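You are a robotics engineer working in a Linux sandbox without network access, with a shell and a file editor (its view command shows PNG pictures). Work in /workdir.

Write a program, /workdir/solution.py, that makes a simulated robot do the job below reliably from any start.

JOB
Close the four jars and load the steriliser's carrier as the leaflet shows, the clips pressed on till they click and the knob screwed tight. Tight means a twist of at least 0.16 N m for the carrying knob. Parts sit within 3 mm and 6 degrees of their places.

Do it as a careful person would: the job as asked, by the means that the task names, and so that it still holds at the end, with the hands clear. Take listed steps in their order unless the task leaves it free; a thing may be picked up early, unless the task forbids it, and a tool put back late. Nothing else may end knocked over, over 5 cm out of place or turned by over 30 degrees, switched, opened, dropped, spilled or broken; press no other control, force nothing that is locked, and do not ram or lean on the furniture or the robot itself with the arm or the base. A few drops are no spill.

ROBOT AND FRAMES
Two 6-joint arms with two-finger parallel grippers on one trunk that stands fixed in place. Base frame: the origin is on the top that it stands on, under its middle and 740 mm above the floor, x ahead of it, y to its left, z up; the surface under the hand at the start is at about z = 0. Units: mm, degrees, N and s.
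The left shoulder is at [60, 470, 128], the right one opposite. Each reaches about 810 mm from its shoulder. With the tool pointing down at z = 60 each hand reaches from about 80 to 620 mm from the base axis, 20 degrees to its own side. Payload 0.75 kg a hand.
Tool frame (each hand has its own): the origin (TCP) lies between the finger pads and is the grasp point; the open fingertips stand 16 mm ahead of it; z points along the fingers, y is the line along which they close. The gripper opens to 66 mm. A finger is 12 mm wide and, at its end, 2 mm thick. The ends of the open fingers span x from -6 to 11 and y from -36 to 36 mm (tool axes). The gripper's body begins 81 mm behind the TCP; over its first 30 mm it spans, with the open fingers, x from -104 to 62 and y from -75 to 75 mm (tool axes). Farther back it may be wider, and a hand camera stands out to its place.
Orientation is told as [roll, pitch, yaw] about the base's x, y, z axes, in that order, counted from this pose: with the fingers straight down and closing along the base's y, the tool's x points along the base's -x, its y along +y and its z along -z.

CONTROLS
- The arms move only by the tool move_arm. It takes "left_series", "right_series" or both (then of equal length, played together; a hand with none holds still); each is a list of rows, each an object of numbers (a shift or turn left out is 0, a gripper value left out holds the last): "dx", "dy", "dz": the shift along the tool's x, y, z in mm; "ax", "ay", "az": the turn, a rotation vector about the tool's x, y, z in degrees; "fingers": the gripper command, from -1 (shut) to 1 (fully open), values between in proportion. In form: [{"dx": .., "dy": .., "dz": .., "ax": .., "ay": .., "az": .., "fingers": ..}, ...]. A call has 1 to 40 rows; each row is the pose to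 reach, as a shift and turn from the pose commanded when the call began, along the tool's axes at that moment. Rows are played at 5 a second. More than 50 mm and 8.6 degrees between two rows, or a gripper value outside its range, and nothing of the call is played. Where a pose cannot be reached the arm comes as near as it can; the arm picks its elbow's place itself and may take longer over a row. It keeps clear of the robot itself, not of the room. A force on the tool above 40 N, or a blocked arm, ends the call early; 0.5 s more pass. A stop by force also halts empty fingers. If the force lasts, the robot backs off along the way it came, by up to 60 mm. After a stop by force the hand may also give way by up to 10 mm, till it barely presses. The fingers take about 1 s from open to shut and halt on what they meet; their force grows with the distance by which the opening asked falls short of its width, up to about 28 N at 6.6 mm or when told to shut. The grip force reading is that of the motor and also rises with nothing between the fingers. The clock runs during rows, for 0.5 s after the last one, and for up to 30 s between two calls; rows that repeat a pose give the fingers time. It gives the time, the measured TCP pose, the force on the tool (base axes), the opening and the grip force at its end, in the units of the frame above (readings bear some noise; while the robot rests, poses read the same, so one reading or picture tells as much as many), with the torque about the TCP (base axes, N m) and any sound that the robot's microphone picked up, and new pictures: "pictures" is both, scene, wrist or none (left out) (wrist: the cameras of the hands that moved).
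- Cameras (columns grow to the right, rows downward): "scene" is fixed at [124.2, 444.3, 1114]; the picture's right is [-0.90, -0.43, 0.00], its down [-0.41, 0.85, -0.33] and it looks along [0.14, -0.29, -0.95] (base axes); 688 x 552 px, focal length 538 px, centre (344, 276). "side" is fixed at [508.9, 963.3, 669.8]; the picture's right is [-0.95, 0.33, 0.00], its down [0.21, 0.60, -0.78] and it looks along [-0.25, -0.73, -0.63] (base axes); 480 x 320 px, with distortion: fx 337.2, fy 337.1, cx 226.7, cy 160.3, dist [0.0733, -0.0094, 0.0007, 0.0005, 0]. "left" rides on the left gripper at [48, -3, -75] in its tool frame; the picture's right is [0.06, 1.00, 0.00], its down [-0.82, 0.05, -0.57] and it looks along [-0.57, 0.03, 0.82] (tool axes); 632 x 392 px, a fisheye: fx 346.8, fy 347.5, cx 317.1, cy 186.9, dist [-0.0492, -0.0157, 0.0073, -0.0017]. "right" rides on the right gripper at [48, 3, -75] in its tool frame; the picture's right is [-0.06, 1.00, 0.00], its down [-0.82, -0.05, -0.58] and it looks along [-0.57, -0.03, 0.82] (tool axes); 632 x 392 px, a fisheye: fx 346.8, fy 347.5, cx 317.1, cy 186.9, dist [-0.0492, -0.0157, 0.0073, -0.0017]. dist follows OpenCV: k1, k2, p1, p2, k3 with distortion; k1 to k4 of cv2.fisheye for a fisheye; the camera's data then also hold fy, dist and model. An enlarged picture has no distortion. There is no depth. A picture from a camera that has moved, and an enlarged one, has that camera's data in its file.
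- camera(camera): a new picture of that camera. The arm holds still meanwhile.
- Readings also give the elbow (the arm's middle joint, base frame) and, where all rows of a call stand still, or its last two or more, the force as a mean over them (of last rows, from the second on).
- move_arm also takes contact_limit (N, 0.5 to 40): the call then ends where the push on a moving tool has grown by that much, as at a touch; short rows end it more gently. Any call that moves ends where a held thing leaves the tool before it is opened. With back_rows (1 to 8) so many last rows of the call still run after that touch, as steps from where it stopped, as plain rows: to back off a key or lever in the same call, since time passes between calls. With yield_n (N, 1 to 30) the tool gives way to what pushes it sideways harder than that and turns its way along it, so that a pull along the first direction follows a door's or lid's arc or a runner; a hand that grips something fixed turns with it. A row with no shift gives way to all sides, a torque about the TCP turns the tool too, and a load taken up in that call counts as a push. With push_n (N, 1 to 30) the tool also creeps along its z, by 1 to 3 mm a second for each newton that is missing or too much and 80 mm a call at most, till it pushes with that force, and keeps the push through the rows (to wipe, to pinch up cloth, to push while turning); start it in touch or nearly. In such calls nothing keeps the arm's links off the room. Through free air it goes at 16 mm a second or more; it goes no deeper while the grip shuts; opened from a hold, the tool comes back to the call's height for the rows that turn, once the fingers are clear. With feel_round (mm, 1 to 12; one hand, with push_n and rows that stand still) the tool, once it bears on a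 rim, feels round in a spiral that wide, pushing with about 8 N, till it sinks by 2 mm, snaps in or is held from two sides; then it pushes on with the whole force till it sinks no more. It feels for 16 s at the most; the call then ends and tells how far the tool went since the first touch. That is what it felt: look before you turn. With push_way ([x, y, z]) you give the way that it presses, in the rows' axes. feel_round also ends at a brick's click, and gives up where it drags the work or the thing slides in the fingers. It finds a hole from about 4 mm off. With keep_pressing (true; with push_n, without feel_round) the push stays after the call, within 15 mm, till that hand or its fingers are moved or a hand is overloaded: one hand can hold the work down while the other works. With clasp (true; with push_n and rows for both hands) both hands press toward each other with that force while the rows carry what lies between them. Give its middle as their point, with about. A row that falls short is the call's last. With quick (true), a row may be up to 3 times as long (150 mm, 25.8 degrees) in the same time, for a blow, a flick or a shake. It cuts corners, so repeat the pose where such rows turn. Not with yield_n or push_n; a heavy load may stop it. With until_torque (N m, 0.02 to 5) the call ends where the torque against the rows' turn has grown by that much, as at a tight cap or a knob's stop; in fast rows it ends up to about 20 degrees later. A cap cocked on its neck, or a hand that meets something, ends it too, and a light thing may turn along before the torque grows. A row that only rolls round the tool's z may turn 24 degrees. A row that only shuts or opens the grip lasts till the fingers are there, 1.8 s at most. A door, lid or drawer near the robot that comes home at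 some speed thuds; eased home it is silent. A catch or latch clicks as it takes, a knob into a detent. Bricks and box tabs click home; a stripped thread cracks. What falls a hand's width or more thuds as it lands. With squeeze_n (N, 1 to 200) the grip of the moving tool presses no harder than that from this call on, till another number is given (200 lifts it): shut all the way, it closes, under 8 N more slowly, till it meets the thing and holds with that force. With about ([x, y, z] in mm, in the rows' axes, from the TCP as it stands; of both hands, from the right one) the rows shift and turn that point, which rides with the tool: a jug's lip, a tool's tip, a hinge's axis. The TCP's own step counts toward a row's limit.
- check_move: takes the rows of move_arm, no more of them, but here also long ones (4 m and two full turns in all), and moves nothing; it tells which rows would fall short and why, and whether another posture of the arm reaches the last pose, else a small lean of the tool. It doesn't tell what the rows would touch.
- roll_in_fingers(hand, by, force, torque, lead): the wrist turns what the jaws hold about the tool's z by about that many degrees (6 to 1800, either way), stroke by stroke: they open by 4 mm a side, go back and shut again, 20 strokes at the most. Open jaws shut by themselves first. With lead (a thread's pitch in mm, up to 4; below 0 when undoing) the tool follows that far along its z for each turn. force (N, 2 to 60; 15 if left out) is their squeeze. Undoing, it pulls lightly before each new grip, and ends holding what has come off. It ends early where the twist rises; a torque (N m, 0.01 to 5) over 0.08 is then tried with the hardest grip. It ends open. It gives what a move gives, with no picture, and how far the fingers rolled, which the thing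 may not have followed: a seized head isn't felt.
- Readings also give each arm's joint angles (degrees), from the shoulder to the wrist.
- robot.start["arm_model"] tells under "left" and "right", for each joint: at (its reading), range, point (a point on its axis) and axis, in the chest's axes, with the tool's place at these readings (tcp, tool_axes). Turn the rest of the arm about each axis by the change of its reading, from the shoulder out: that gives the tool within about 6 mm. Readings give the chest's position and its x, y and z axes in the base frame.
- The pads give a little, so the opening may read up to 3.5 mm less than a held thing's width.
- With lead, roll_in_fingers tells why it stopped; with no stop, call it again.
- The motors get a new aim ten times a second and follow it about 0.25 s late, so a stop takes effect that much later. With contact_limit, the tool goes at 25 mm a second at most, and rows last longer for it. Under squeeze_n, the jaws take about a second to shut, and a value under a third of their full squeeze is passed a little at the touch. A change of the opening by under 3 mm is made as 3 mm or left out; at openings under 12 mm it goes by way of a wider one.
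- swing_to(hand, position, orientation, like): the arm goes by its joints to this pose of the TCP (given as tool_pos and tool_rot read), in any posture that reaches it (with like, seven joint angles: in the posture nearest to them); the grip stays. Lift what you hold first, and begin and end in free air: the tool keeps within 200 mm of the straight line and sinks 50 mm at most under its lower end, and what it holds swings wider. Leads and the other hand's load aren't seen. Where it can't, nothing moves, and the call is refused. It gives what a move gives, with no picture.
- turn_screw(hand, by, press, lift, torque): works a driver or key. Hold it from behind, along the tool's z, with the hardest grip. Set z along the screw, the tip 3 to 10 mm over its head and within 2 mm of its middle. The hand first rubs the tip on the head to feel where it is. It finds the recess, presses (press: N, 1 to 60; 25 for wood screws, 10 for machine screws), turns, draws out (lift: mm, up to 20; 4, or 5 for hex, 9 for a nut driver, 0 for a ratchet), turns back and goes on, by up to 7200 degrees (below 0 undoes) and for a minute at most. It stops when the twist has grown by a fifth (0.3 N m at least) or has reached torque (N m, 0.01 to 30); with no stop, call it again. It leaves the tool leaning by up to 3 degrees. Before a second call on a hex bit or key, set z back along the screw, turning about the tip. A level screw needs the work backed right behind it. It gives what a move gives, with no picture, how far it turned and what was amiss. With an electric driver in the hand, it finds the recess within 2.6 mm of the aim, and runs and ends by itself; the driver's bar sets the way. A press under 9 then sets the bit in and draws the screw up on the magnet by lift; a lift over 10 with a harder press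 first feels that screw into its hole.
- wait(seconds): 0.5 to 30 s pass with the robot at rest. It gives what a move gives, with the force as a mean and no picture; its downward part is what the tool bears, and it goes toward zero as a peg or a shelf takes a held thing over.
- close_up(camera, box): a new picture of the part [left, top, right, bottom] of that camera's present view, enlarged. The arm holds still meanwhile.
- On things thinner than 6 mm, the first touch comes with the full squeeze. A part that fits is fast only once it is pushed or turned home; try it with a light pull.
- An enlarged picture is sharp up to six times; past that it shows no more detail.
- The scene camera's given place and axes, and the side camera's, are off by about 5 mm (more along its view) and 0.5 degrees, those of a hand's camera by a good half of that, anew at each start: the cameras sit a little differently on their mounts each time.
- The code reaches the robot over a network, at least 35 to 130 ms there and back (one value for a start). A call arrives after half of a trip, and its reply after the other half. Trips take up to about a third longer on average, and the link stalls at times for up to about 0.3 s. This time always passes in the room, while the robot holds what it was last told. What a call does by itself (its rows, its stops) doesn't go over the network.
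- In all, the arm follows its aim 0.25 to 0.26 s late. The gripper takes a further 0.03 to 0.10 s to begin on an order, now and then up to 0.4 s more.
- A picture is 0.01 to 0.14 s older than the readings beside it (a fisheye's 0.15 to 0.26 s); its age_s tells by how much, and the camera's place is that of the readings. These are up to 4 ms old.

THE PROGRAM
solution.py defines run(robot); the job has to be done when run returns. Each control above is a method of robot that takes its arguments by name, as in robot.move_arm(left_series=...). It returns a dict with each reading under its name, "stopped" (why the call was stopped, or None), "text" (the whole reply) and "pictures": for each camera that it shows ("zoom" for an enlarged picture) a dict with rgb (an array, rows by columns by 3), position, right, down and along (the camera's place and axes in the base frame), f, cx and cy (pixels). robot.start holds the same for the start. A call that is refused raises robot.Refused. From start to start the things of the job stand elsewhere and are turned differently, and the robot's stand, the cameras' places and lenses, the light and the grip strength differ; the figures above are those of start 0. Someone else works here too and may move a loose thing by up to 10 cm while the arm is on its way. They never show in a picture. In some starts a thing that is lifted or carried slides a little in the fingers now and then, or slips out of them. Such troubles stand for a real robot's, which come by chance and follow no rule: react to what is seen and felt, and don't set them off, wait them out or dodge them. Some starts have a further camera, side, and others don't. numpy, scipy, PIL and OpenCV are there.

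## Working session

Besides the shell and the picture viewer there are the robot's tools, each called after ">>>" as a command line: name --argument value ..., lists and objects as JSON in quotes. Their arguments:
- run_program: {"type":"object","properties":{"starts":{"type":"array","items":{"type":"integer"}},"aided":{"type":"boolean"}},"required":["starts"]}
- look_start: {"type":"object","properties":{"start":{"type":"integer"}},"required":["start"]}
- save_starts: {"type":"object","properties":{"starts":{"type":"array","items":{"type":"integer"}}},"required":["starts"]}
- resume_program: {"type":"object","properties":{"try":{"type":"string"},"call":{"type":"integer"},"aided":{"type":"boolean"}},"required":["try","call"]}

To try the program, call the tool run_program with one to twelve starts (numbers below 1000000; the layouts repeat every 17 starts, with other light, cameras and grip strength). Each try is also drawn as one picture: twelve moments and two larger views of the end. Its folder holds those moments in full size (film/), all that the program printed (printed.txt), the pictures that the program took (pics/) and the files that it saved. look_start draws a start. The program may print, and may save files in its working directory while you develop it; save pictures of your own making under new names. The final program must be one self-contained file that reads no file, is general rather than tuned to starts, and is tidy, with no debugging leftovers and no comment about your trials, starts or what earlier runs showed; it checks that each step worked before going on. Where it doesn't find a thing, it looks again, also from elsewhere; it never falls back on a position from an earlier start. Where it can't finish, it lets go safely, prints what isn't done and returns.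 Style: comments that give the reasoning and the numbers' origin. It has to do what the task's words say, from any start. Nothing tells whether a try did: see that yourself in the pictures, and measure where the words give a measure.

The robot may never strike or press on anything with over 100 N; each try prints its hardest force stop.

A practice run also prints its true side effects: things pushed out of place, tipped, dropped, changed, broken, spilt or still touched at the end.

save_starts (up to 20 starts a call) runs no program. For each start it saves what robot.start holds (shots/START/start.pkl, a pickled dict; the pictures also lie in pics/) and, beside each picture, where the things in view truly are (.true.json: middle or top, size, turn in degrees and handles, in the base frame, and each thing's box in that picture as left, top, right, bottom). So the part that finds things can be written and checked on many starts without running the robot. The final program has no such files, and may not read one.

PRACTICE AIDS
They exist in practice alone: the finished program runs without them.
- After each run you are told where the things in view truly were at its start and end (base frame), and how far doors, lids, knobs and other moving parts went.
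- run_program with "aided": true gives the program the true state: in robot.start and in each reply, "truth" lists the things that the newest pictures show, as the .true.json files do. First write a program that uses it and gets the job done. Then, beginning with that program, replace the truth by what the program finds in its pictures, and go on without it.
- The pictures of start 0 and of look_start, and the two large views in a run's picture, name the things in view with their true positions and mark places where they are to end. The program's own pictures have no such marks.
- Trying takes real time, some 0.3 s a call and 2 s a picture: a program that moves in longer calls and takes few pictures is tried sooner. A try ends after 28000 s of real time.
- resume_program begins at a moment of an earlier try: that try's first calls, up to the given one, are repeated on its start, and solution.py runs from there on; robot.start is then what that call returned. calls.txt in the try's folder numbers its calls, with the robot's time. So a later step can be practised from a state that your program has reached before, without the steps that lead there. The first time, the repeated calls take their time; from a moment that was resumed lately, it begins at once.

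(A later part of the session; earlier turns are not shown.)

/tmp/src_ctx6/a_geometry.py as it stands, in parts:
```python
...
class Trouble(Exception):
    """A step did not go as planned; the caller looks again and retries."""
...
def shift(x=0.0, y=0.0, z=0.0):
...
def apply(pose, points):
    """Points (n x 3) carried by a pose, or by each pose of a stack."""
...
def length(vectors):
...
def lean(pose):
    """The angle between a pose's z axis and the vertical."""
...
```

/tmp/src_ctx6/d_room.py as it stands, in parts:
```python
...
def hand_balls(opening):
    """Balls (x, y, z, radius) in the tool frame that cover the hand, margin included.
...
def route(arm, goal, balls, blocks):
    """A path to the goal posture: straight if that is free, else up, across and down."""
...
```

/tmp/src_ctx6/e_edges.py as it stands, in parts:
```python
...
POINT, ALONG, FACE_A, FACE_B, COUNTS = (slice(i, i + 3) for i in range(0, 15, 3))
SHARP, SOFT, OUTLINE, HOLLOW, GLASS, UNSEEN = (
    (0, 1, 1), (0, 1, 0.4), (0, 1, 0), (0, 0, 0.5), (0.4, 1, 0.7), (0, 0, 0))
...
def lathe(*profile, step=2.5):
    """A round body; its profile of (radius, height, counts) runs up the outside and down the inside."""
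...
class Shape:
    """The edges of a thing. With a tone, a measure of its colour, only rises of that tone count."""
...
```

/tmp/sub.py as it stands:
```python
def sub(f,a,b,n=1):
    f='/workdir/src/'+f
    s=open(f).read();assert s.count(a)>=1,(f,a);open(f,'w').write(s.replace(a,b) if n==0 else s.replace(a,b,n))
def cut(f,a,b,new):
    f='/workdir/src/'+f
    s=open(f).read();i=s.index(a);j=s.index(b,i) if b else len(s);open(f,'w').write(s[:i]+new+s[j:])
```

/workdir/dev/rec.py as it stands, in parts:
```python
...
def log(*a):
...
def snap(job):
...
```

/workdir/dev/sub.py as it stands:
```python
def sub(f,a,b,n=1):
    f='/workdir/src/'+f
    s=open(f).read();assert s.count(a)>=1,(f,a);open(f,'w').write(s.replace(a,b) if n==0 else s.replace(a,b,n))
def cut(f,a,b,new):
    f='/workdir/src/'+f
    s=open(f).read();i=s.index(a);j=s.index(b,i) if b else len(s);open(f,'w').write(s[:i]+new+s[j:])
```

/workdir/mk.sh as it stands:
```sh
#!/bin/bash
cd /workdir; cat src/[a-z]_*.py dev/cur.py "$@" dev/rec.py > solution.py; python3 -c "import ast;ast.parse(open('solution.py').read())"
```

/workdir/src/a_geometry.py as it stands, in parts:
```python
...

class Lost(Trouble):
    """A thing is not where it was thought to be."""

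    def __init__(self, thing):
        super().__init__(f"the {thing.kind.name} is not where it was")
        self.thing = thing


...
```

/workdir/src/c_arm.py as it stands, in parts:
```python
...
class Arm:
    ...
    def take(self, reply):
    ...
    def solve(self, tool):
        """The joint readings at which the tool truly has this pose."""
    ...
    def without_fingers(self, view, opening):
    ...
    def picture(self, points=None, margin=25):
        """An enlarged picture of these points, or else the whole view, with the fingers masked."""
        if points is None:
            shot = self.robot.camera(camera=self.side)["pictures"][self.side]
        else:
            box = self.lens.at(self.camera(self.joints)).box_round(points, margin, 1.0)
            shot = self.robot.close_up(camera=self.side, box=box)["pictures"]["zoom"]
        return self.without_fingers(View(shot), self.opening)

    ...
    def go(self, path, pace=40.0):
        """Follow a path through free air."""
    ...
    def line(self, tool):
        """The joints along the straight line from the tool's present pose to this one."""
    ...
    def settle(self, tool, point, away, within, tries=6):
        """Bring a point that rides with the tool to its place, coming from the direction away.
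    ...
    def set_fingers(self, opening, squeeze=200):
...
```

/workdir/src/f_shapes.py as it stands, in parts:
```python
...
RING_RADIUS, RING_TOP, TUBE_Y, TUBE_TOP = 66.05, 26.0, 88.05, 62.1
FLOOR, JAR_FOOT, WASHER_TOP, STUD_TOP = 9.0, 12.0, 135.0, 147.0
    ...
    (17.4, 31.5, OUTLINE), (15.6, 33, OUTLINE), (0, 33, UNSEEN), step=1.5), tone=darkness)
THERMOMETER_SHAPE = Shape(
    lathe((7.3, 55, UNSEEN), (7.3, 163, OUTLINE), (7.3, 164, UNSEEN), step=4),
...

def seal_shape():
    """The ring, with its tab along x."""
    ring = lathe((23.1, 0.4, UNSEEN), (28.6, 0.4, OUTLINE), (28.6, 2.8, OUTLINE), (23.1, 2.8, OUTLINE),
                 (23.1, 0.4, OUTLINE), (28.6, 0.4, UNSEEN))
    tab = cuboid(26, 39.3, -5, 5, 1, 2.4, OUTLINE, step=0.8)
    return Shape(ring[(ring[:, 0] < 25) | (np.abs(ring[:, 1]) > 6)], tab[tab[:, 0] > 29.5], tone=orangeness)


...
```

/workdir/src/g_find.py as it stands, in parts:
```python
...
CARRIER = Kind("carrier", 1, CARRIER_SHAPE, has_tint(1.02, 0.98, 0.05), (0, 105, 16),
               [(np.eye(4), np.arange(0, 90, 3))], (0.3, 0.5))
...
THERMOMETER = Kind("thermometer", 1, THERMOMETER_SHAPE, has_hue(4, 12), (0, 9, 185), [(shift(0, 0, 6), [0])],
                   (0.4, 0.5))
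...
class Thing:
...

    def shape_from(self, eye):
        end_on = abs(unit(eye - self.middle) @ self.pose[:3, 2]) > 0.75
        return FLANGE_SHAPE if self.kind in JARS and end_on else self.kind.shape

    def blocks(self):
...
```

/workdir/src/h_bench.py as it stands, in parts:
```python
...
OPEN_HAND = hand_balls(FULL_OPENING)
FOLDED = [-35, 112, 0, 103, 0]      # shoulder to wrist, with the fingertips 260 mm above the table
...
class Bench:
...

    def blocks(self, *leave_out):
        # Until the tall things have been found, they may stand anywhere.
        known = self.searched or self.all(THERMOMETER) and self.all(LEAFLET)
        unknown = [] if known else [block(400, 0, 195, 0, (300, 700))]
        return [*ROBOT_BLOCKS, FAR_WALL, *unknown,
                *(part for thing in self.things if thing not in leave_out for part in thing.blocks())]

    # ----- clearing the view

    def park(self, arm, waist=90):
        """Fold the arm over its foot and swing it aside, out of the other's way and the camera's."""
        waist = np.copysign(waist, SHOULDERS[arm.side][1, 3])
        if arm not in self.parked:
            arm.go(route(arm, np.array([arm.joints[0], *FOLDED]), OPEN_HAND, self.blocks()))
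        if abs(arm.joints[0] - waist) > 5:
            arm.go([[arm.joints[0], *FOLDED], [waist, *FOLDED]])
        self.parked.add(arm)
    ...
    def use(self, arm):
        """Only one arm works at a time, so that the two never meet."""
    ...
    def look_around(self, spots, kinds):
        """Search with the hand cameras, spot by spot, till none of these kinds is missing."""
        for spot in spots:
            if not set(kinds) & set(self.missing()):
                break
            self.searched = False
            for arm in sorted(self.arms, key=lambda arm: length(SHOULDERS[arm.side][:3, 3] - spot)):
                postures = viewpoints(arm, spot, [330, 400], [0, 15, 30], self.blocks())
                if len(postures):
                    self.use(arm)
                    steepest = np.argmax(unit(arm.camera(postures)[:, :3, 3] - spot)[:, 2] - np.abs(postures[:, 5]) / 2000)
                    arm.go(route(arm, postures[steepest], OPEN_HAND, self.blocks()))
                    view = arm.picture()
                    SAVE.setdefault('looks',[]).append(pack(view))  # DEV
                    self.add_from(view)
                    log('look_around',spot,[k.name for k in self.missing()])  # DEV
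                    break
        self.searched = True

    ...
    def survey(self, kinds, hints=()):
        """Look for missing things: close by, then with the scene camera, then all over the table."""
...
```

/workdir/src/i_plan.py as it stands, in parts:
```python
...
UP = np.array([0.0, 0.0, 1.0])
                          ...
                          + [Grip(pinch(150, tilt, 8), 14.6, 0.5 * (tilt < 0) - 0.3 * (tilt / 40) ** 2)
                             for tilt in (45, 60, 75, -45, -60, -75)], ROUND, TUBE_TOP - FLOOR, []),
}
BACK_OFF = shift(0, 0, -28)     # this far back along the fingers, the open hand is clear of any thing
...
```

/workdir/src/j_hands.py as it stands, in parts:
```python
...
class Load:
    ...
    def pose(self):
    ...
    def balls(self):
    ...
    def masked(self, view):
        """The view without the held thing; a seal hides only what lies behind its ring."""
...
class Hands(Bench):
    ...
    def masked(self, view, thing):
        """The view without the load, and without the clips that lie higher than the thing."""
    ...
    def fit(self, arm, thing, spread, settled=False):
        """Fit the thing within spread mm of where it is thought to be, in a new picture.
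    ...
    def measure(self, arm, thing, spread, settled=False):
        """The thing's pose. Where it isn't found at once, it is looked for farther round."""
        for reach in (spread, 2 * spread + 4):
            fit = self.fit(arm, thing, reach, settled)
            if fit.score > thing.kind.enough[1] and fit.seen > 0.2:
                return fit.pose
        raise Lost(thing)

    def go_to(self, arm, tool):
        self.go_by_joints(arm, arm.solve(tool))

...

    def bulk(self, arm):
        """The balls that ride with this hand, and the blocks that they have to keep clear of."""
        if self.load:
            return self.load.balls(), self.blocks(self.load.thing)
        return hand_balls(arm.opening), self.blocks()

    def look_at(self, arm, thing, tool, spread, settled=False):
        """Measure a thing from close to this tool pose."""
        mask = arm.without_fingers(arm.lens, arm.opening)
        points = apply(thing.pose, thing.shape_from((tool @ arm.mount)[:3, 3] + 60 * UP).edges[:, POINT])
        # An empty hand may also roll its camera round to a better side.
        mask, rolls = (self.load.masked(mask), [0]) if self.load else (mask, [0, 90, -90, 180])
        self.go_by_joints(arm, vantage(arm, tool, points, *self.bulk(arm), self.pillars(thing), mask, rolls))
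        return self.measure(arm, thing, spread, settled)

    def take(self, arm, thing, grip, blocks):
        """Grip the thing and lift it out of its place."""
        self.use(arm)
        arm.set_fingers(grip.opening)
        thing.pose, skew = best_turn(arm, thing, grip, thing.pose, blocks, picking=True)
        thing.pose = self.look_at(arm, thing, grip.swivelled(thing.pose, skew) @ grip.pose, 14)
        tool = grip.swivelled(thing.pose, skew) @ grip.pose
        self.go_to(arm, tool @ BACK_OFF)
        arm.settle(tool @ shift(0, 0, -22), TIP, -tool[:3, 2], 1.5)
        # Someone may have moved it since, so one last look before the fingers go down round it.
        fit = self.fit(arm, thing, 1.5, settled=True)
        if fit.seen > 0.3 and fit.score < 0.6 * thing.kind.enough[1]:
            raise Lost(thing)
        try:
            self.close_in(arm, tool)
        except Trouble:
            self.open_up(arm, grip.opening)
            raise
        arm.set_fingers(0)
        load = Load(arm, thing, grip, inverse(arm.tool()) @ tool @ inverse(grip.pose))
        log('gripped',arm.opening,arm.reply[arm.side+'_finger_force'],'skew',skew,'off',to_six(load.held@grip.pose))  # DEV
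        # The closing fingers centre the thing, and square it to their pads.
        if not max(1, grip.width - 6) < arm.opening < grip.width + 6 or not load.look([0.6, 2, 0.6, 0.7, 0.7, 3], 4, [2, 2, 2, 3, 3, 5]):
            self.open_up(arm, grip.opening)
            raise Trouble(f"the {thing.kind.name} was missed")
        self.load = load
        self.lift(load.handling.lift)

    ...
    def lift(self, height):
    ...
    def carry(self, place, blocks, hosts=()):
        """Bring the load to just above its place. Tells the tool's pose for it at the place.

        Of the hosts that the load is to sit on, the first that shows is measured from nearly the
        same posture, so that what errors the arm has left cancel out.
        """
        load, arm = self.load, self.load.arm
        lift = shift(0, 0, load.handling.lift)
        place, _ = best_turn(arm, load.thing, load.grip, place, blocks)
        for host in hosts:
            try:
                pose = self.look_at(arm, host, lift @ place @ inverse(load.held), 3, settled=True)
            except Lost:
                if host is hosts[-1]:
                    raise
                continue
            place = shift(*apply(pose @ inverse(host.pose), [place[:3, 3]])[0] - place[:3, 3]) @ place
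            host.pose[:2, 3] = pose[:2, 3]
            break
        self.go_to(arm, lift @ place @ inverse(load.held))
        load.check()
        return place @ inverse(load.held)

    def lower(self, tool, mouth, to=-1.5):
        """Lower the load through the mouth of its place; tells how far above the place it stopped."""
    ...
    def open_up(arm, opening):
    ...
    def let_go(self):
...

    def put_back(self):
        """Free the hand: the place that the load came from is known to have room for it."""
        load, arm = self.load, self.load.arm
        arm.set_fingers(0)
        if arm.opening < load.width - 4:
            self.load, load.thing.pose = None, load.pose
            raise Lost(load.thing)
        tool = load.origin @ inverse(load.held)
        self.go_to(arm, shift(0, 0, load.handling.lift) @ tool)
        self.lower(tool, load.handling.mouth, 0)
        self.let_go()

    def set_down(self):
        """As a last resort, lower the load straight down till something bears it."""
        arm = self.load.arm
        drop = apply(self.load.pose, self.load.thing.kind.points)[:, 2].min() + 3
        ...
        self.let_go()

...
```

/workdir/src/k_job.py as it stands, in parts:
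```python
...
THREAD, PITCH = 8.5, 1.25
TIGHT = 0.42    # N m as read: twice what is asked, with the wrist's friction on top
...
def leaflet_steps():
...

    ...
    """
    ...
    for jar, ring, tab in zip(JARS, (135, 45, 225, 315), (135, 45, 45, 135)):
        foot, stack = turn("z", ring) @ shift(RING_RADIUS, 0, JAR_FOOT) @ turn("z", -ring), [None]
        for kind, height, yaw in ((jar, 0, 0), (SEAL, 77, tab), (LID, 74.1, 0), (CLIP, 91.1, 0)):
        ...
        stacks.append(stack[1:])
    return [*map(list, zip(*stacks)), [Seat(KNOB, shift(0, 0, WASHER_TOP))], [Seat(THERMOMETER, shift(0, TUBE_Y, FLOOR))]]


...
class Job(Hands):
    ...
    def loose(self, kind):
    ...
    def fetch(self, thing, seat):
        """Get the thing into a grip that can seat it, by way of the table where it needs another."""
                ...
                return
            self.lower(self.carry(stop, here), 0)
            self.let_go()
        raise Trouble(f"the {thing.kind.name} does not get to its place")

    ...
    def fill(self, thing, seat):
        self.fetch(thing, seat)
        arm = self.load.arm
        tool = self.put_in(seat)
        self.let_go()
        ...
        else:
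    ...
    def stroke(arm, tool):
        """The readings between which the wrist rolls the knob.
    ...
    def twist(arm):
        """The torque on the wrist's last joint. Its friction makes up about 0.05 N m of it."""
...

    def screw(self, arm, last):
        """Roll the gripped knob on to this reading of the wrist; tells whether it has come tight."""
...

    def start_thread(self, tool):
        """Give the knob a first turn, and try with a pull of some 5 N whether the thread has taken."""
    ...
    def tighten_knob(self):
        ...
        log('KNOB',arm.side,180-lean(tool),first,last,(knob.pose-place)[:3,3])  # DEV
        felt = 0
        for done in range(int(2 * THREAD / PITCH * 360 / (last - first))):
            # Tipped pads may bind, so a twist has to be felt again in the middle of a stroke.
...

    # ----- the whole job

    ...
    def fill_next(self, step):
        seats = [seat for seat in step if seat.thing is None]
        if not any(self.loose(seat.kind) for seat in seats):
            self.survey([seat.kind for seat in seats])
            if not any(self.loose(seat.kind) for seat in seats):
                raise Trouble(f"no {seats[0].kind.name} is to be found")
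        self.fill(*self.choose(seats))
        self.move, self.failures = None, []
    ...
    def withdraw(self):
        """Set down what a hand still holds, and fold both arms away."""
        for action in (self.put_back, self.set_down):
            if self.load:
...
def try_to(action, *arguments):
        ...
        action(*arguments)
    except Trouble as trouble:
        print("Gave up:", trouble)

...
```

```bash
cd /workdir; cp dev/sub.py /tmp/sub.py; cat > /tmp/e1.py <<'EOF'
exec(open('/tmp/sub.py').read())
cut('f_shapes.py','THERMOMETER_SHAPE = Shape(','\n\ndef seal_shape','''# The scale and the cap; the steel foot shows only when it is out of the stand and the tube.
THERMOMETER_SHAPE = Shape(
    lathe((0, 55.8, UNSEEN), (7.25, 55.8, OUTLINE), (7.25, 160, OUTLINE), (7.25, 161, UNSEEN)),
    lathe((0, 170.8, UNSEEN), (8.5, 170.8, OUTLINE), (8.5, 183.3, OUTLINE), (7.9, 184, OUTLINE), (0, 184, UNSEEN),
          step=1.5))
BARE_THERMOMETER_SHAPE = Shape(THERMOMETER_SHAPE.edges,
                               lathe((0, 0, UNSEEN), (7, 0, OUTLINE), (7, 52, OUTLINE), (7, 53, UNSEEN)))
''')
sub('g_find.py','''    def shape_from(self, eye):
''','''    def shape_from(self, eye):
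        if self.kind is THERMOMETER and (self.pose[2, 3] > 40 or lean(self.pose) > 45):
            return BARE_THERMOMETER_SHAPE
''')
sub('c_arm.py','''        """An enlarged picture of these points, or else the whole view, with the fingers masked."""
''','''        """An enlarged picture of these points, or else the whole view, with the fingers masked."""
        self.take(self.robot.wait(seconds=0.5))     # the picture is up to 0.26 s old
''')
sub('j_hands.py','fit.seen > 0.2:','fit.seen > 0.1:')
sub('j_hands.py','''    def look_at(self, arm, thing, tool, spread, settled=False):
        """Measure a thing from close to this tool pose."""
        mask = arm.without_fingers(arm.lens, arm.opening)
        points = apply(thing.pose, thing.shape_from((tool @ arm.mount)[:3, 3] + 60 * UP).edges[:, POINT])
''','''    def look_at(self, arm, thing, tool, spread, settled=False):
        """Measure a thing from close to this tool pose."""
        mask = arm.without_fingers(arm.lens, arm.opening)
        points = apply(thing.pose, thing.shape_from((tool @ arm.mount)[:3, 3] + 60 * UP).edges[:, POINT])
        if thing.kind is CARRIER:   # only the part that the load is to go into matters
            points = points[length((points - (tool @ self.load.held)[:3, 3])[:, :2]) < 40]
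''')
sub('j_hands.py','fit = self.fit(arm, thing, 1.5, settled=True)','fit = self.fit(arm, thing, 3, settled=True)')
cut('j_hands.py','    def put_back(self):','    def set_down','''    def put_down(self, place, blocks):
        """Set the load on the table or the rack, and let go only once it has come down."""
        for _ in range(3):
            tool = self.carry(place, blocks)
            if self.lower(tool, 0) < 5:
                return self.let_go()
            self.lift(10)
        raise Trouble(f"the {self.load.thing.kind.name} does not come down")

    def confirm_load(self):
        """After a trouble, find out whether the hand still holds its load."""
        load = self.load
        load.arm.set_fingers(0)
        if load.arm.opening < max(1, load.width - 4):
            self.load, load.thing.pose = None, load.pose
            raise Lost(load.thing)
        load.width = load.arm.opening

    def put_back(self):
        """Free the hand: the place that the load came from is known to have room for it."""
        self.put_down(self.load.origin, self.blocks(self.load.thing))

''')
cut('k_job.py','    def screw(self, arm, last):','    def start_thread','''    def spin(self, arm, last):
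        """Roll the knob on to this reading of the wrist; tells whether it has met resistance."""
        # With 14 N the pads slip at about 0.35 N m, which spares the thread when the knob seats.
        arm.set_fingers(0, 14)
        for part in np.diff(np.linspace(arm.aim[5], last, int((last - arm.aim[5]) / 100) + 2)):
            stopped = arm.roll(part, 15, until_torque=0.15)
            log('  roll',arm.joints[5].round(1),round(self.twist(arm),2),arm.tool()[:3,3],arm.reply[arm.side+'_wrist_force'],stopped,arm.reply.get('heard'))  # DEV
            if stopped or self.twist(arm) > 0.2:
                return True
        return False

    def wring(self, arm):
        """Tighten with the full grip. The soft wrist gives 0.16 N m a degree, so single degrees dose it."""
        arm.set_fingers(0)
        for _ in range(9):
            stopped = arm.roll(1, 2)
            log('  tighten',arm.joints[5].round(1),round(self.twist(arm),2),stopped,arm.reply.get('heard'))  # DEV
            if stopped:
                raise Trouble(f"the {arm.side} arm was stopped: {stopped}")
            if self.twist(arm) > TIGHT:
                return True
        return False

''')
cut('k_job.py','        felt = 0\n','    # ----- the whole job','''        felt = False
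        for done in range(int(3 * THREAD / PITCH * 360 / (last - first))):
            # Tipped pads may bind, so resistance is tried with a fresh grip in the middle of a stroke.
            roll = (first + last) / 2 if felt else first
            start = arm.tool(np.append(arm.solve(shift(0, 0, knob.pose[2, 3] - WASHER_TOP) @ tool)[:5], roll))
            if done:
                arm.go([np.append(arm.joints[:5], roll)])
            else:
                self.go_to(arm, start @ BACK_OFF)
                arm.go(arm.line(start), pace=10)
            arm.settle(start, [0, 0, 0], UP, (0.8, 0.8, 2))
            tight = felt and self.wring(arm)
            felt = not felt and self.spin(arm, last)
            knob.pose[2, 3] = max(WASHER_TOP, knob.pose[2, 3] - PITCH * (arm.joints[5] - roll) / 360)
            arm.set_fingers(grip.opening)
            if tight:
                break
        self.open_up(arm, grip.opening)
        log('TIGHT',tight,done,knob.pose[:3,3],'t',arm.reply['t'])  # DEV
        knob.pose = self.look_at(arm, knob, tool, 4)
        log('TIGHT',knob.pose[:3,3])  # DEV
        if not tight or knob.pose[2, 3] > WASHER_TOP + 3.5:
            raise Trouble("the knob does not come tight on its washer")
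        self.tight = True
        snap(self)  # DEV

''')
sub('k_job.py','''            self.lower(self.carry(stop, here), 0)
            self.let_go()
''','''            self.put_down(stop, here)
''')
sub('k_job.py','''        self.fetch(thing, seat)
        arm = self.load.arm
''','''        if not self.load:
            self.fetch(thing, seat)
        arm = self.load.arm
''')
sub('k_job.py','''        if self.load:
            self.put_back()
        if not isinstance''','''        if self.load:
            self.confirm_load()
            # The thermometer's stand has less play than its tube, so the thermometer is kept in hand.
            if self.load.thing.kind is not THERMOMETER:
                self.put_back()
        if not isinstance''')
sub('k_job.py','''        if not any(self.loose(seat.kind) for seat in seats):
            self.survey([seat.kind for seat in seats])
            if not any(self.loose(seat.kind) for seat in seats):
                raise Trouble(f"no {seats[0].kind.name} is to be found")
''','''        if not any(self.loose(seat.kind) for seat in seats):
            self.survey([seat.kind for seat in seats])
            if not any(self.loose(seat.kind) for seat in seats):
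                raise Hopeless(f"no {seats[0].kind.name} is to be found")
''')
sub('k_job.py','''    except Trouble as trouble:
        print("Gave up:", trouble)''','''    except (Trouble, Hopeless) as trouble:
        print("Gave up:", trouble)''')
sub('k_job.py','''        for action in (self.put_back, self.set_down):''','''        for action in (self.confirm_load, self.put_back, self.set_down):''')
sub('a_geometry.py','''class Lost(Trouble):''','''class Hopeless(Exception):
    """Trying again would not help."""


class Lost(Trouble):''')
EOF
python3 /tmp/e1.py; grep -n "def park" -A12 src/h_bench.py | head -5; ls runs/031_start24/*.snap; cat runs/031_start24/out.txt | sed -n 1,200p | grep -n -E "TIGHT|PULL|KNOB|tighten|plan|gripped|in hand|measure" | head -40
```

```text
137:    def park(self, arm, waist=90):
138-        """Fold the arm over its foot and swing it aside, out of the other's way and the camera's."""
139-        waist = np.copysign(waist, SHOULDERS[arm.side][1, 3])
140-        if arm not in self.parked:
141-            arm.go(route(arm, np.array([arm.joints[0], *FOLDED]), OPEN_HAND, self.blocks()))
runs/031_start24/s0859.snap
runs/031_start24/s0867.snap
runs/031_start24/s0995.snap
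runs/031_start24/s1031.snap
runs/031_start24/s1053.snap
runs/031_start24/s1077.snap
runs/031_start24/s1274.snap
runs/031_start24/s1372.snap
runs/031_start24/s1470.snap
runs/031_start24/s1568.snap
runs/031_start24/s1666.snap
runs/031_start24/s1764.snap
1:[843] plan [('right', 4, 20, [408.0, 8.0])] 2.32
2:[846] measure knob moved [-0.13  0.25  0.33 -0.18  0.26  2.75] score 0.70 seen 1.00
4:[850] measure knob moved [-0.11 -1.26 -2.74 -0.02  0.16 -0.59] score 0.82 seen 1.00
7:[853] gripped 33.3 32.8 skew 0 off [ 0.86 -0.07 -1.93  0.05  0.11 -0.07]
8:[854] in hand knob [ 0.06  0.2  -0.14  0.03 -0.02 -0.17] score 0.57 0.57 seen 0.58 open 33.3 [ 0.07  0.21 -0.19  0.05 -0.05  0.  ]
9:[857] measure carrier moved [-0.28 -0.19  0.05 -0.03  0.   -0.03] score 0.80 seen 0.29
10:[859] in hand knob [-0.08 -0.09  0.13  0.01 -0.08 -0.01] score 0.86 0.86 seen 0.58 open 33.3 [-0.11 -0.11  0.2  -0.02 -0.11 -0.02]
14:[865] PULL 0.05690834458636118 [-11.7, -14.4, -12.4] 31.8
16:[874] measure knob moved [ 0.68 -1.03 -1.57  0.14 -0.    1.7 ] score 0.89 seen 1.00
17:[874] KNOB left 10.000000000000028 -150 150 [ 0.68 -1.03  8.5 ]
56:[957]   roll -95.9 0.21 [406.74   7.16 161.91] [1.8, -2.2, 1.9] stopped in row 5 (left hand): the torque grew by the amount asked; the commanded pose is now the measured one None
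57:[960]   tighten -95.9 0.13 None None
58:[961]   tighten -95.7 0.31 None None
59:[962]   tighten -94.7 0.33 None None
60:[963]   tighten -93.8 0.37 None None
61:[964]   tighten -93.2 0.34 None None
62:[965]   tighten -92.0 0.38 None None
63:[966]   tighten -91.1 0.36 None None
64:[967]   tighten -90.1 0.35 None None
65:[968]   tighten -89.1 0.35 None None
66:[969]   tighten -88.2 0.36 None None
67:[970]   tighten -87.2 0.39 None None
68:[971]   tighten -86.3 0.4 None None
69:[973]   roll -6.3 0.05 [401.52  12.99 163.73] [-1.6, 1.7, 3.3] stopped in row 6 (left hand): the held thing left the tool; the commanded pose is now the measured one None
70:[976]   tighten -5.8 0.07 None None
71:[977]   tighten -4.8 0.09 None None
72:[978]   tighten -3.6 0.04 None None
73:[979]   tighten -2.9 0.1 None None
74:[980]   tighten -1.7 0.07 None None
75:[981]   tighten -1.0 0.11 None None
76:[982]   tighten 0.1 0.06 None None
77:[983]   tighten 1.0 0.12 None None
78:[984]   tighten 1.9 0.14 None None
79:[985]   tighten 2.9 0.09 None None
80:[986]   tighten 4.0 0.1 None None
81:[987]   tighten 4.8 0.06 None None
85:[999] measure knob moved [ 0.7  -0.08 -1.22  0.11  0.08 -0.65] score 0.82 seen 1.00
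86:[999] KNOB left 10.000000000000028 -150 150 [ 1.38 -1.12  0.19]
88:[1006]   roll -145.4 0.32 [408.24   6.94 161.08] [-7.5, 9.7, -0.5] stopped in row 2 (left hand): the torque grew by the amount asked; the commanded pose is now the measured one None
89:[1009]   tighten -145.4 0.18 None None
```

```bash
cd /workdir; cat > /tmp/e2.py <<'EOF'
exec(open('/tmp/sub.py').read())
sub('h_bench.py','''    # ----- clearing the view
''','''    def bulk(self, arm):
        """The balls that ride with this hand, and the blocks that they have to keep clear of."""
        return hand_balls(arm.opening), self.blocks()

    def go_by_joints(self, arm, posture):
        arm.go(route(arm, posture, *self.bulk(arm)))

    def go_to(self, arm, tool):
        self.go_by_joints(arm, arm.solve(tool))

    # ----- clearing the view
''')
sub('h_bench.py','arm.go(route(arm, np.array([arm.joints[0], *FOLDED]), OPEN_HAND, self.blocks()))','self.go_by_joints(arm, np.array([arm.joints[0], *FOLDED]))')
sub('h_bench.py','arm.go(route(arm, postures[steepest], OPEN_HAND, self.blocks()))','self.go_by_joints(arm, postures[steepest])')
cut('j_hands.py','    def go_to(self, arm, tool):','    def look_at','''    def bulk(self, arm):
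        if self.load and self.load.arm is arm:
            return self.load.balls(), self.blocks(self.load.thing)
        return super().bulk(arm)

''')
sub('j_hands.py','''        load, arm = self.load, self.load.arm
        lift = shift(0, 0, load.handling.lift)
''','''        load, arm = self.load, self.load.arm
        self.use(arm)
        lift = shift(0, 0, load.handling.lift)
''')
EOF
python3 /tmp/e2.py; ./mk.sh
```

```text
(no output)
```

>>> resume_program --try "030_start24" --call 843 --aided true

```text
start 24: the program ran to its end; ended at 1554 s after 187 calls; force stops 0; side effects: none; picture: runs/032_start24/film.png
truly, at the start (base frame, mm): jar carrier middle [410.0, 13.0, 74.0], turned -92.0 degrees; cherry jar middle [451.0, 220.0, 41.0], turned -63.0 degrees; rubber seal middle [272.0, -196.0, 18.0], turned 180.0 degrees; glass lid middle [345.0, 290.0, 9.0], turned -140.0 degrees; bean jar middle [441.0, 322.0, 41.0], turned -76.0 degrees; rubber seal middle [272.0, -280.0, 18.0], turned 180.0 degrees; glass lid middle [187.0, 123.0, 9.0], turned -138.0 degrees; mirabelle jar middle [465.0, 499.0, 41.0], turned -134.0 degrees; rubber seal middle [271.0, -364.0, 18.0], turned 180.0 degrees; glass lid middle [207.0, 214.0, 9.0], turned 3.0 degrees; damson jar middle [594.0, 17.0, 41.0], turned 108.0 degrees; rubber seal middle [271.0, -448.0, 18.0], turned 180.0 degrees; glass lid middle [340.0, 182.0, 9.0], turned 79.0 degrees; preserving thermometer middle [618.0, -137.0, 98.0], turned -91.0 degrees; spring clip middle [698.0, -325.0, 7.0], turned -66.0 degrees; spring clip middle [179.0, 20.0, 7.0], turned -126.0 degrees
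truly, at the end (base frame, mm): jar carrier middle [410.0, 13.0, 74.0], turned -92.0 degrees; cherry jar middle [459.0, 58.0, 53.0], turned -155.0 degrees; rubber seal middle [364.0, -29.0, 92.0], turned 42.0 degrees; glass lid middle [460.0, 58.0, 95.0], turned -23.0 degrees; bean jar middle [454.0, -35.0, 53.0], turned 88.0 degrees; rubber seal middle [367.0, 58.0, 92.0], turned -45.0 degrees; glass lid middle [455.0, -34.0, 95.0], turned -139.0 degrees; mirabelle jar middle [364.0, 62.0, 53.0], turned 176.0 degrees; rubber seal middle [458.0, -38.0, 92.0], turned -48.0 degrees; glass lid middle [361.0, -32.0, 95.0], turned 135.0 degrees; damson jar middle [361.0, -32.0, 53.0], turned 146.0 degrees; rubber seal middle [463.0, 61.0, 92.0], turned 41.0 degrees; glass lid middle [365.0, 61.0, 95.0], turned 78.0 degrees; preserving thermometer middle [498.0, 10.0, 104.0], turned -77.0 degrees; spring clip middle [361.0, -32.0, 99.0], turned 87.0 degrees; spring clip middle [459.0, 58.0, 99.0], turned -92.0 degrees
[]
```

```bash
cd /workdir; grep -v -E "settle|  roll" runs/032_start24/out.txt | cut -c1-220
```

```text
[843] plan [('right', 4, 20, [408.0, 8.0])] 2.32
[847] measure knob moved [-0.21  0.11  0.31 -0.33  0.24  2.8 ] score 0.72 seen 1.00
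[852] measure knob moved [ 0.24 -0.3   0.1   0.11 -0.06  0.17] score 0.84 seen 1.00
[853]   in 8 [-2.16 -1.05 -2.41]
[854]   in 0 [0.13 0.94 0.09]
[855] gripped 33.9 32.8 skew 0 off [ 2.11  0.87 -0.41 -0.46  0.29  0.17]
[857] in hand knob [-0.62 -0.88 -0.09  0.05 -0.28 -0.14] score 0.58 0.58 seen 0.58 open 33.9 [-0.65 -0.89 -0.08  0.05 -0.39 -0.24]
[861] measure carrier moved [-0.03 -0.14 -0.05 -0.08  0.01 -0.02] score 0.83 seen 0.29
[864] in hand knob [-0.07 -0.04  0.15 -0.01 -0.1   0.  ] score 0.87 0.87 seen 0.58 open 33.9 [-0.1  -0.04  0.22 -0.03 -0.11  0.01]
[873]   down 9.8 [ 0.07  0.69 11.09] [13.5, 20.3, 3.4] None None
[874]   down 4.5 [0.17 0.25 7.9 ] [12.5, 17.2, 6.5] None None
[876] PULL 0.164096873689914 [-11.5, -14.4, -12.2] 33.3
[878] PLACED knob [0.  0.  8.5] 0.0 0.0 t 1265.8
[886] measure knob moved [ 0.79 -0.81 -1.11  0.1   0.03  1.42] score 0.88 seen 1.00
[886] KNOB left 10.000000000000028 -150 150 [ 0.79 -0.81  8.5 ]
[979]   tighten -0.3 0.15 None None
[980]   tighten -0.2 0.31 None None
[981]   tighten 0.3 0.4 None None
[982]   tighten 0.8 0.43 None None
[985] TIGHT True 8 [408.56   7.03 135.99] t 1488.2
[988] measure knob moved [ 0.18 -0.01 -0.76  0.24  0.12 -2.62] score 0.84 seen 1.00
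[988] TIGHT [408.74   7.02 135.23]
[988] plan [('right', 3, 45, [496.0, 5.0])] 1.7
[996] measure thermometer moved [ 0.23 -0.38 -0.15 -0.31 -0.13  0.33] score 0.91 seen 1.00
[1001] measure thermometer moved [-0.49 -0.25  0.15  0.01  0.08 -1.62] score 0.88 seen 1.00
[1002]   in 8 [-0.02 -0.32  0.26]
[1003]   in 0 [ 0.31 -0.83  0.03]
[1004] gripped 12.6 33.2 skew 0 off [-1.02 -1.31 -0.15  0.25 -0.32  0.15]
[1006] in hand thermometer [ 2.58  0.42  2.61 -0.04  1.3  -0.04] score 0.58 0.56 seen 0.57 open 12.6 [-2.07  0.45 -1.3  -0.51 -2.41  0.41]
[1010] measure carrier moved [ 0.22  0.34  0.03 -0.03 -0.02 -0.38] score 0.94 seen 0.19
[1013] in hand thermometer [-2.34  0.07 -2.32  0.03 -1.34  0.08] score 0.70 0.76 seen 0.71 open 12.6 [-7.6  -0.28  3.8   0.37 -0.24  0.43]
[1016]   down 46.5 [-0.08 -0.06 45.9 ] [17.6, 14.6, 3.1] None None
[1017]   down 36.9 [ 0.77  0.23 38.58] [15.4, 12.6, 2.9] None None
[1018]   down 27.3 [ 0.64 -0.19 28.73] [15.6, 13.7, 2.5] None None
[1019]   down 17.7 [ 0.67  0.36 21.42] [13.3, 11.6, 2.1] None None
[1020]   down 8.1 [0.54 0.36 9.67] [2.2, 1.7, 3.4] None None
[1021]   down -1.5 [1.13 2.15 2.2 ] [3.6, 2.7, 6.0] None None
[1026] measure thermometer moved [ 0.26 -0.15  0.37 -0.05 -0.06 -0.43] score 0.89 seen 1.00
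[1026] LET GO thermometer [-1.46  1.31  2.63] -0.38712556115905983 0.5555018191300634
[1026]    truth preserving thermometer [498.0, 10.0, 104.0] -77.0 0 [12.0, 196.0]
[1026] PLACED thermometer [-1.46  1.31  2.63] -0.38712556115905983 0.5555018191300634 t 1542.1
[1026]    truth preserving thermometer [498.0, 10.0, 104.0] -77.0 0 [12.0, 196.0]
[1030] real time 495 cpu 7
```

View /workdir/runs/032_start24/film.png

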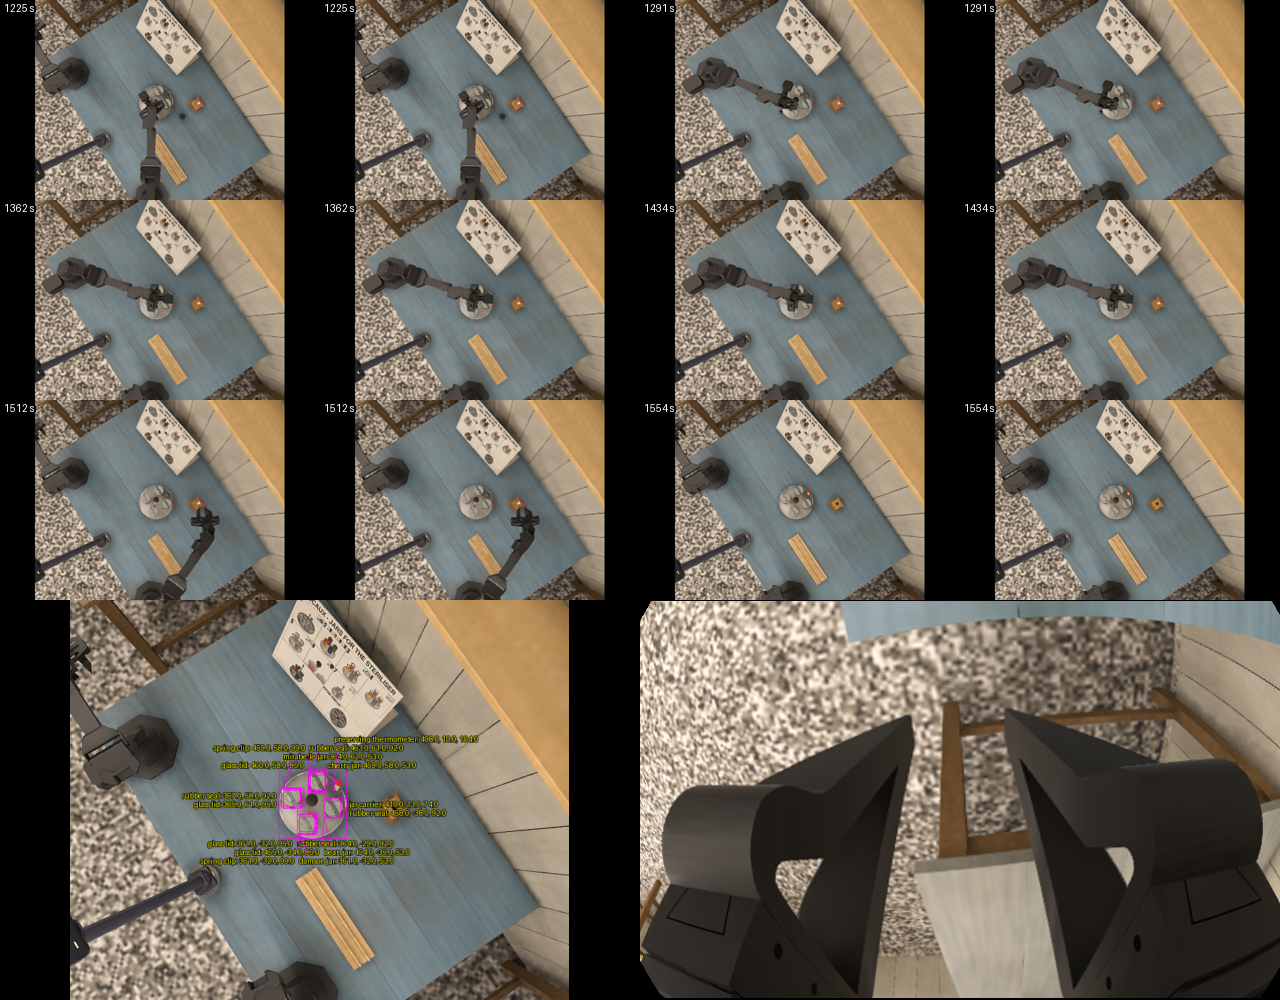

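```bash
cd /workdir; cat > /tmp/e3.py <<'EOF'
exec(open('/tmp/sub.py').read())
for f in ('f_shapes.py','i_plan.py','k_job.py'): sub(f,'JAR_FOOT','GRATE',0)
sub('i_plan.py','TUBE_TOP - FLOOR','TUBE_TOP - GRATE')
sub('k_job.py','shift(0, TUBE_Y, FLOOR)','shift(0, TUBE_Y, GRATE)')
EOF
python3 /tmp/e3.py; sed -i 's/GRATE/SEAT_LEVEL/g' src/*.py; ./mk.sh
```

```text
(no output)
```

>>> run_program --starts '[103,107,109,114]' --aided true

```text
start 103: the program ran to its end; ended at 2087 s after 1645 calls; force stops 23, the hardest at 44 N; side effects: none; picture: runs/033_start103/film.png
truly, at the start (base frame, mm): jar carrier middle [189.0, 20.0, 74.0], turned 168.0 degrees; cherry jar middle [491.0, 249.0, 41.0], turned 135.0 degrees; rubber seal middle [246.0, -193.0, 18.0], turned 180.0 degrees; glass lid middle [432.0, 152.0, 9.0], turned 85.0 degrees; bean jar middle [441.0, 21.0, 41.0], turned -140.0 degrees; rubber seal middle [246.0, -277.0, 18.0], turned 180.0 degrees; glass lid middle [45.0, 261.0, 9.0], turned -31.0 degrees; mirabelle jar middle [262.0, 522.0, 41.0], turned -23.0 degrees; rubber seal middle [245.0, -361.0, 18.0], turned 180.0 degrees; glass lid middle [184.0, 273.0, 9.0], turned 97.0 degrees; damson jar middle [480.0, 412.0, 41.0], turned 40.0 degrees; rubber seal middle [245.0, -445.0, 18.0], turned 180.0 degrees; glass lid middle [347.0, 314.0, 9.0], turned -41.0 degrees; preserving thermometer middle [568.0, -118.0, 98.0], turned -87.0 degrees; spring clip middle [77.0, -177.0, 7.0], turned -4.0 degrees; spring clip middle [454.0, -484.0, 7.0], turned 175.0 degrees
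truly, at the end (base frame, mm): jar carrier middle [189.0, 20.0, 74.0], turned 168.0 degrees; cherry jar middle [224.0, -36.0, 53.0], turned 95.0 degrees; rubber seal middle [228.0, -40.0, 92.0], turned -57.0 degrees; glass lid middle [133.0, -17.0, 95.0], turned 27.0 degrees; bean jar middle [133.0, -17.0, 53.0], turned -92.0 degrees; rubber seal middle [247.0, 58.0, 92.0], turned 33.0 degrees; glass lid middle [243.0, 55.0, 95.0], turned 124.0 degrees; mirabelle jar middle [243.0, 55.0, 53.0], turned 21.0 degrees; rubber seal middle [52.0, 107.0, 34.0], turned 74.0 degrees; glass lid middle [225.0, -37.0, 95.0], turned -26.0 degrees; damson jar middle [89.0, 120.0, 27.0], turned 108.0 degrees; rubber seal middle [128.0, -20.0, 92.0], turned -147.0 degrees; glass lid middle [49.0, 105.0, 28.0], turned -65.0 degrees; preserving thermometer middle [568.0, -118.0, 98.0], turned -87.0 degrees; spring clip middle [77.0, -177.0, 7.0], turned -4.0 degrees; spring clip middle [46.0, 104.0, 29.0], turned -72.0 degrees
Trouble: the left arm was stopped: stopped in row 8 (left hand): the held thing left the tool; the commanded pose is now the measured one
Trouble: the damson jar is not where it was
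Trouble: the right arm was stopped: stopped in row 13 (right hand): the held thing left the tool; the commanded pose is now the measured one
Trouble: the seal is not where it was
Trouble: the seal is not where it was
Trouble: the seal was missed
Trouble: the left arm was stopped: stopped in row 6 (left hand): the held thing left the tool; the commanded pose is now the measured one
Trouble: the lid is not where it was
Trouble: the clip does not snap on
Trouble: the clip does not snap on
Trouble: the clip does not snap on
Trouble: the clip does not snap on
Trouble: the clip does not snap on
Trouble: the clip does not snap on
Trouble: the clip does not snap on
Trouble: the clip does not snap on
Gave up: the clip does not snap on
Not done: clip not in place (3); knob not in place (1); thermometer not in place (1); knob not tight

start 107: the program ran to its end; ended at 906 s after 548 calls; force stops 0; side effects: none; picture: runs/033_start107/film.png
truly, at the start (base frame, mm): jar carrier middle [368.0, 65.0, 74.0], turned -84.0 degrees; cherry jar middle [150.0, 674.0, 25.0], turned 165.0 degrees; rubber seal middle [280.0, -137.0, 18.0], turned 179.0 degrees; glass lid middle [620.0, 37.0, 9.0], turned 156.0 degrees; bean jar middle [351.0, 425.0, 41.0], turned -17.0 degrees; rubber seal middle [279.0, -221.0, 18.0], turned 179.0 degrees; glass lid middle [319.0, 269.0, 9.0], turned 84.0 degrees; mirabelle jar middle [422.0, 273.0, 41.0], turned -107.0 degrees; rubber seal middle [278.0, -305.0, 18.0], turned 179.0 degrees; glass lid middle [462.0, 365.0, 9.0], turned 61.0 degrees; damson jar middle [222.0, 353.0, 41.0], turned -132.0 degrees; rubber seal middle [276.0, -389.0, 18.0], turned 179.0 degrees; glass lid middle [461.0, 597.0, 9.0],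 turned -166.0 degrees; preserving thermometer middle [548.0, -176.0, 98.0], turned -104.0 degrees; spring clip middle [605.0, -65.0, 7.0], turned 58.0 degrees; spring clip middle [412.0, -146.0, 7.0], turned -123.0 degrees
truly, at the end (base frame, mm): jar carrier middle [368.0, 65.0, 74.0], turned -84.0 degrees; cherry jar middle [394.0, 110.0, 50.0], turned 93.0 degrees; rubber seal middle [280.0, -137.0, 18.0], turned 179.0 degrees; glass lid middle [620.0, 37.0, 9.0], turned 156.0 degrees; bean jar middle [420.0, 23.0, 53.0], turned 127.0 degrees; rubber seal middle [279.0, -221.0, 18.0], turned 179.0 degrees; glass lid middle [319.0, 269.0, 9.0], turned 84.0 degrees; mirabelle jar middle [316.0, 107.0, 53.0], turned -135.0 degrees; rubber seal middle [278.0, -305.0, 18.0], turned 179.0 degrees; glass lid middle [462.0, 365.0, 9.0], turned 61.0 degrees; damson jar middle [327.0, 14.0, 53.0], turned 159.0 degrees; rubber seal middle [276.0, -389.0, 18.0], turned 179.0 degrees; glass lid middle [461.0, 597.0, 9.0], turned -166.0 degrees; preserving thermometer middle [548.0, -176.0, 98.0], turned -104.0 degrees; spring clip middle [605.0, -65.0, 7.0], turned 58.0 degrees; spring clip middle [412.0, -146.0, 7.0], turned -123.0 degrees
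Trouble: the left arm was stopped: stopped in row 4 (left hand): the held thing left the tool; the commanded pose is now the measured one
Trouble: the mirabelle jar is not where it was
Trouble: the bean jar is not where it was
Trouble: the cherry jar is no longer held as it was
Trouble: the cherry jar is no longer held as it was
Trouble: the cherry jar is no longer held as it was
Trouble: the cherry jar is no longer held as it was
Trouble: the cherry jar is not where it was
Gave up: no cherry jar is to be found
Not done: cherry jar not in place (1); seal not in place (4); lid not in place (4); clip not in place (4); knob not in place (1); thermometer not in place (1); knob not tight

start 109: the program ran to its end; ended at 2098 s after 1174 calls; force stops 0; side effects: none; picture: runs/033_start109/film.png
truly, at the start (base frame, mm): jar carrier middle [410.0, 13.0, 74.0], turned -92.0 degrees; cherry jar middle [451.0, 220.0, 41.0], turned -63.0 degrees; rubber seal middle [272.0, -196.0, 18.0], turned 180.0 degrees; glass lid middle [345.0, 290.0, 9.0], turned -140.0 degrees; bean jar middle [441.0, 322.0, 41.0], turned -76.0 degrees; rubber seal middle [272.0, -280.0, 18.0], turned 180.0 degrees; glass lid middle [187.0, 123.0, 9.0], turned -138.0 degrees; mirabelle jar middle [465.0, 499.0, 41.0], turned -134.0 degrees; rubber seal middle [271.0, -364.0, 18.0], turned 180.0 degrees; glass lid middle [207.0, 214.0, 9.0], turned 3.0 degrees; damson jar middle [594.0, 17.0, 41.0], turned 108.0 degrees; rubber seal middle [271.0, -448.0, 18.0], turned 180.0 degrees; glass lid middle [340.0, 182.0, 9.0], turned 79.0 degrees; preserving thermometer middle [618.0, -137.0, 98.0], turned -91.0 degrees; spring clip middle [698.0, -325.0, 7.0], turned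 -66.0 degrees; spring clip middle [179.0, 20.0, 7.0], turned -126.0 degrees
truly, at the end (base frame, mm): jar carrier middle [410.0, 13.0, 74.0], turned -92.0 degrees; cherry jar middle [458.0, 59.0, 53.0], turned -95.0 degrees; rubber seal middle [365.0, 55.0, 28.0], turned -46.0 degrees; glass lid middle [345.0, 290.0, 9.0], turned -140.0 degrees; bean jar middle [455.0, -36.0, 53.0], turned -2.0 degrees; rubber seal middle [365.0, -30.0, 92.0], turned 45.0 degrees; glass lid middle [187.0, 123.0, 9.0], turned -138.0 degrees; mirabelle jar middle [104.0, -324.0, 27.0], turned 83.0 degrees; rubber seal middle [212.0, 31.0, 9.0], turned -109.0 degrees; glass lid middle [207.0, 214.0, 9.0], turned 3.0 degrees; damson jar middle [361.0, -33.0, 53.0], turned 153.0 degrees; rubber seal middle [458.0, -40.0, 92.0], turned -48.0 degrees; glass lid middle [340.0, 182.0, 9.0], turned 79.0 degrees; preserving thermometer middle [618.0, -137.0, 98.0], turned -91.0 degrees; spring clip middle [698.0, -325.0, 7.0], turned -66.0 degrees; spring clip middle [178.0, 20.0, 7.0], turned -126.0 degrees
Trouble: the mirabelle jar is not where it was
Trouble: no free way for the left arm
Trouble: no free way for the left arm
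Trouble: no free way for the left arm
Trouble: no free way for the left arm
Trouble: the seal is not where it was
Trouble: the seal is not where it was
Trouble: the seal is not where it was
Trouble: the seal is not where it was
Trouble: the seal is not where it was
Trouble: the seal is not where it was
Gave up: no seal is to be found
Not done: seal not in place (2); lid not in place (4); clip not in place (4); knob not in place (1); thermometer not in place (1); knob not tight

start 114: the program ran to its end; ended at 1532 s after 1058 calls; force stops 0; side effects: none; picture: runs/033_start114/film.png
truly, at the start (base frame, mm): jar carrier middle [343.0, 39.0, 74.0], turned -1.0 degrees; cherry jar middle [442.0, 546.0, 41.0], turned 7.0 degrees; rubber seal middle [280.0, -140.0, 18.0], turned -179.0 degrees; glass lid middle [543.0, -72.0, 9.0], turned -2.0 degrees; bean jar middle [462.0, 317.0, 41.0], turned -91.0 degrees; rubber seal middle [281.0, -224.0, 18.0], turned -179.0 degrees; glass lid middle [121.0, 300.0, 9.0], turned 149.0 degrees; mirabelle jar middle [536.0, 222.0, 41.0], turned -59.0 degrees; rubber seal middle [283.0, -308.0, 18.0], turned -179.0 degrees; glass lid middle [403.0, 220.0, 9.0], turned 28.0 degrees; damson jar middle [322.0, 330.0, 41.0], turned 22.0 degrees; rubber seal middle [284.0, -392.0, 18.0], turned -179.0 degrees; glass lid middle [268.0, 499.0, 9.0], turned -9.0 degrees; preserving thermometer middle [533.0, -165.0, 98.0], turned -88.0 degrees; spring clip middle [615.0, 8.0, 7.0], turned 164.0 degrees; spring clip middle [113.0, -121.0, 7.0], turned -75.0 degrees
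truly, at the end (base frame, mm): jar carrier middle [342.0, 39.0, 74.0], turned 0.0 degrees; cherry jar middle [295.0, 85.0, 53.0], turned -68.0 degrees; rubber seal middle [299.0, -3.0, 92.0], turned 44.0 degrees; glass lid middle [387.0, -8.0, 95.0], turned 83.0 degrees; bean jar middle [388.0, 84.0, 53.0], turned 179.0 degrees; rubber seal middle [384.0, -5.0, 92.0], turned 130.0 degrees; glass lid middle [295.0, 86.0, 95.0], turned 163.0 degrees; mirabelle jar middle [295.0, -7.0, 53.0], turned -131.0 degrees; rubber seal middle [393.0, 88.0, 92.0], turned 45.0 degrees; glass lid middle [388.0, 84.0, 95.0], turned 58.0 degrees; damson jar middle [388.0, -9.0, 53.0], turned 37.0 degrees; rubber seal middle [291.0, 90.0, 92.0], turned 137.0 degrees; glass lid middle [295.0, -8.0, 95.0], turned -113.0 degrees; preserving thermometer middle [342.0, 128.0, 104.0], turned 28.0 degrees; spring clip middle [295.0, 85.0, 99.0], turned 0.0 degrees; spring clip middle [295.0, -7.0, 99.0], turned 180.0 degrees
Trouble: the clip is not where it was
Trouble: the clip sits askew
The jars are closed and the carrier is loaded.
```

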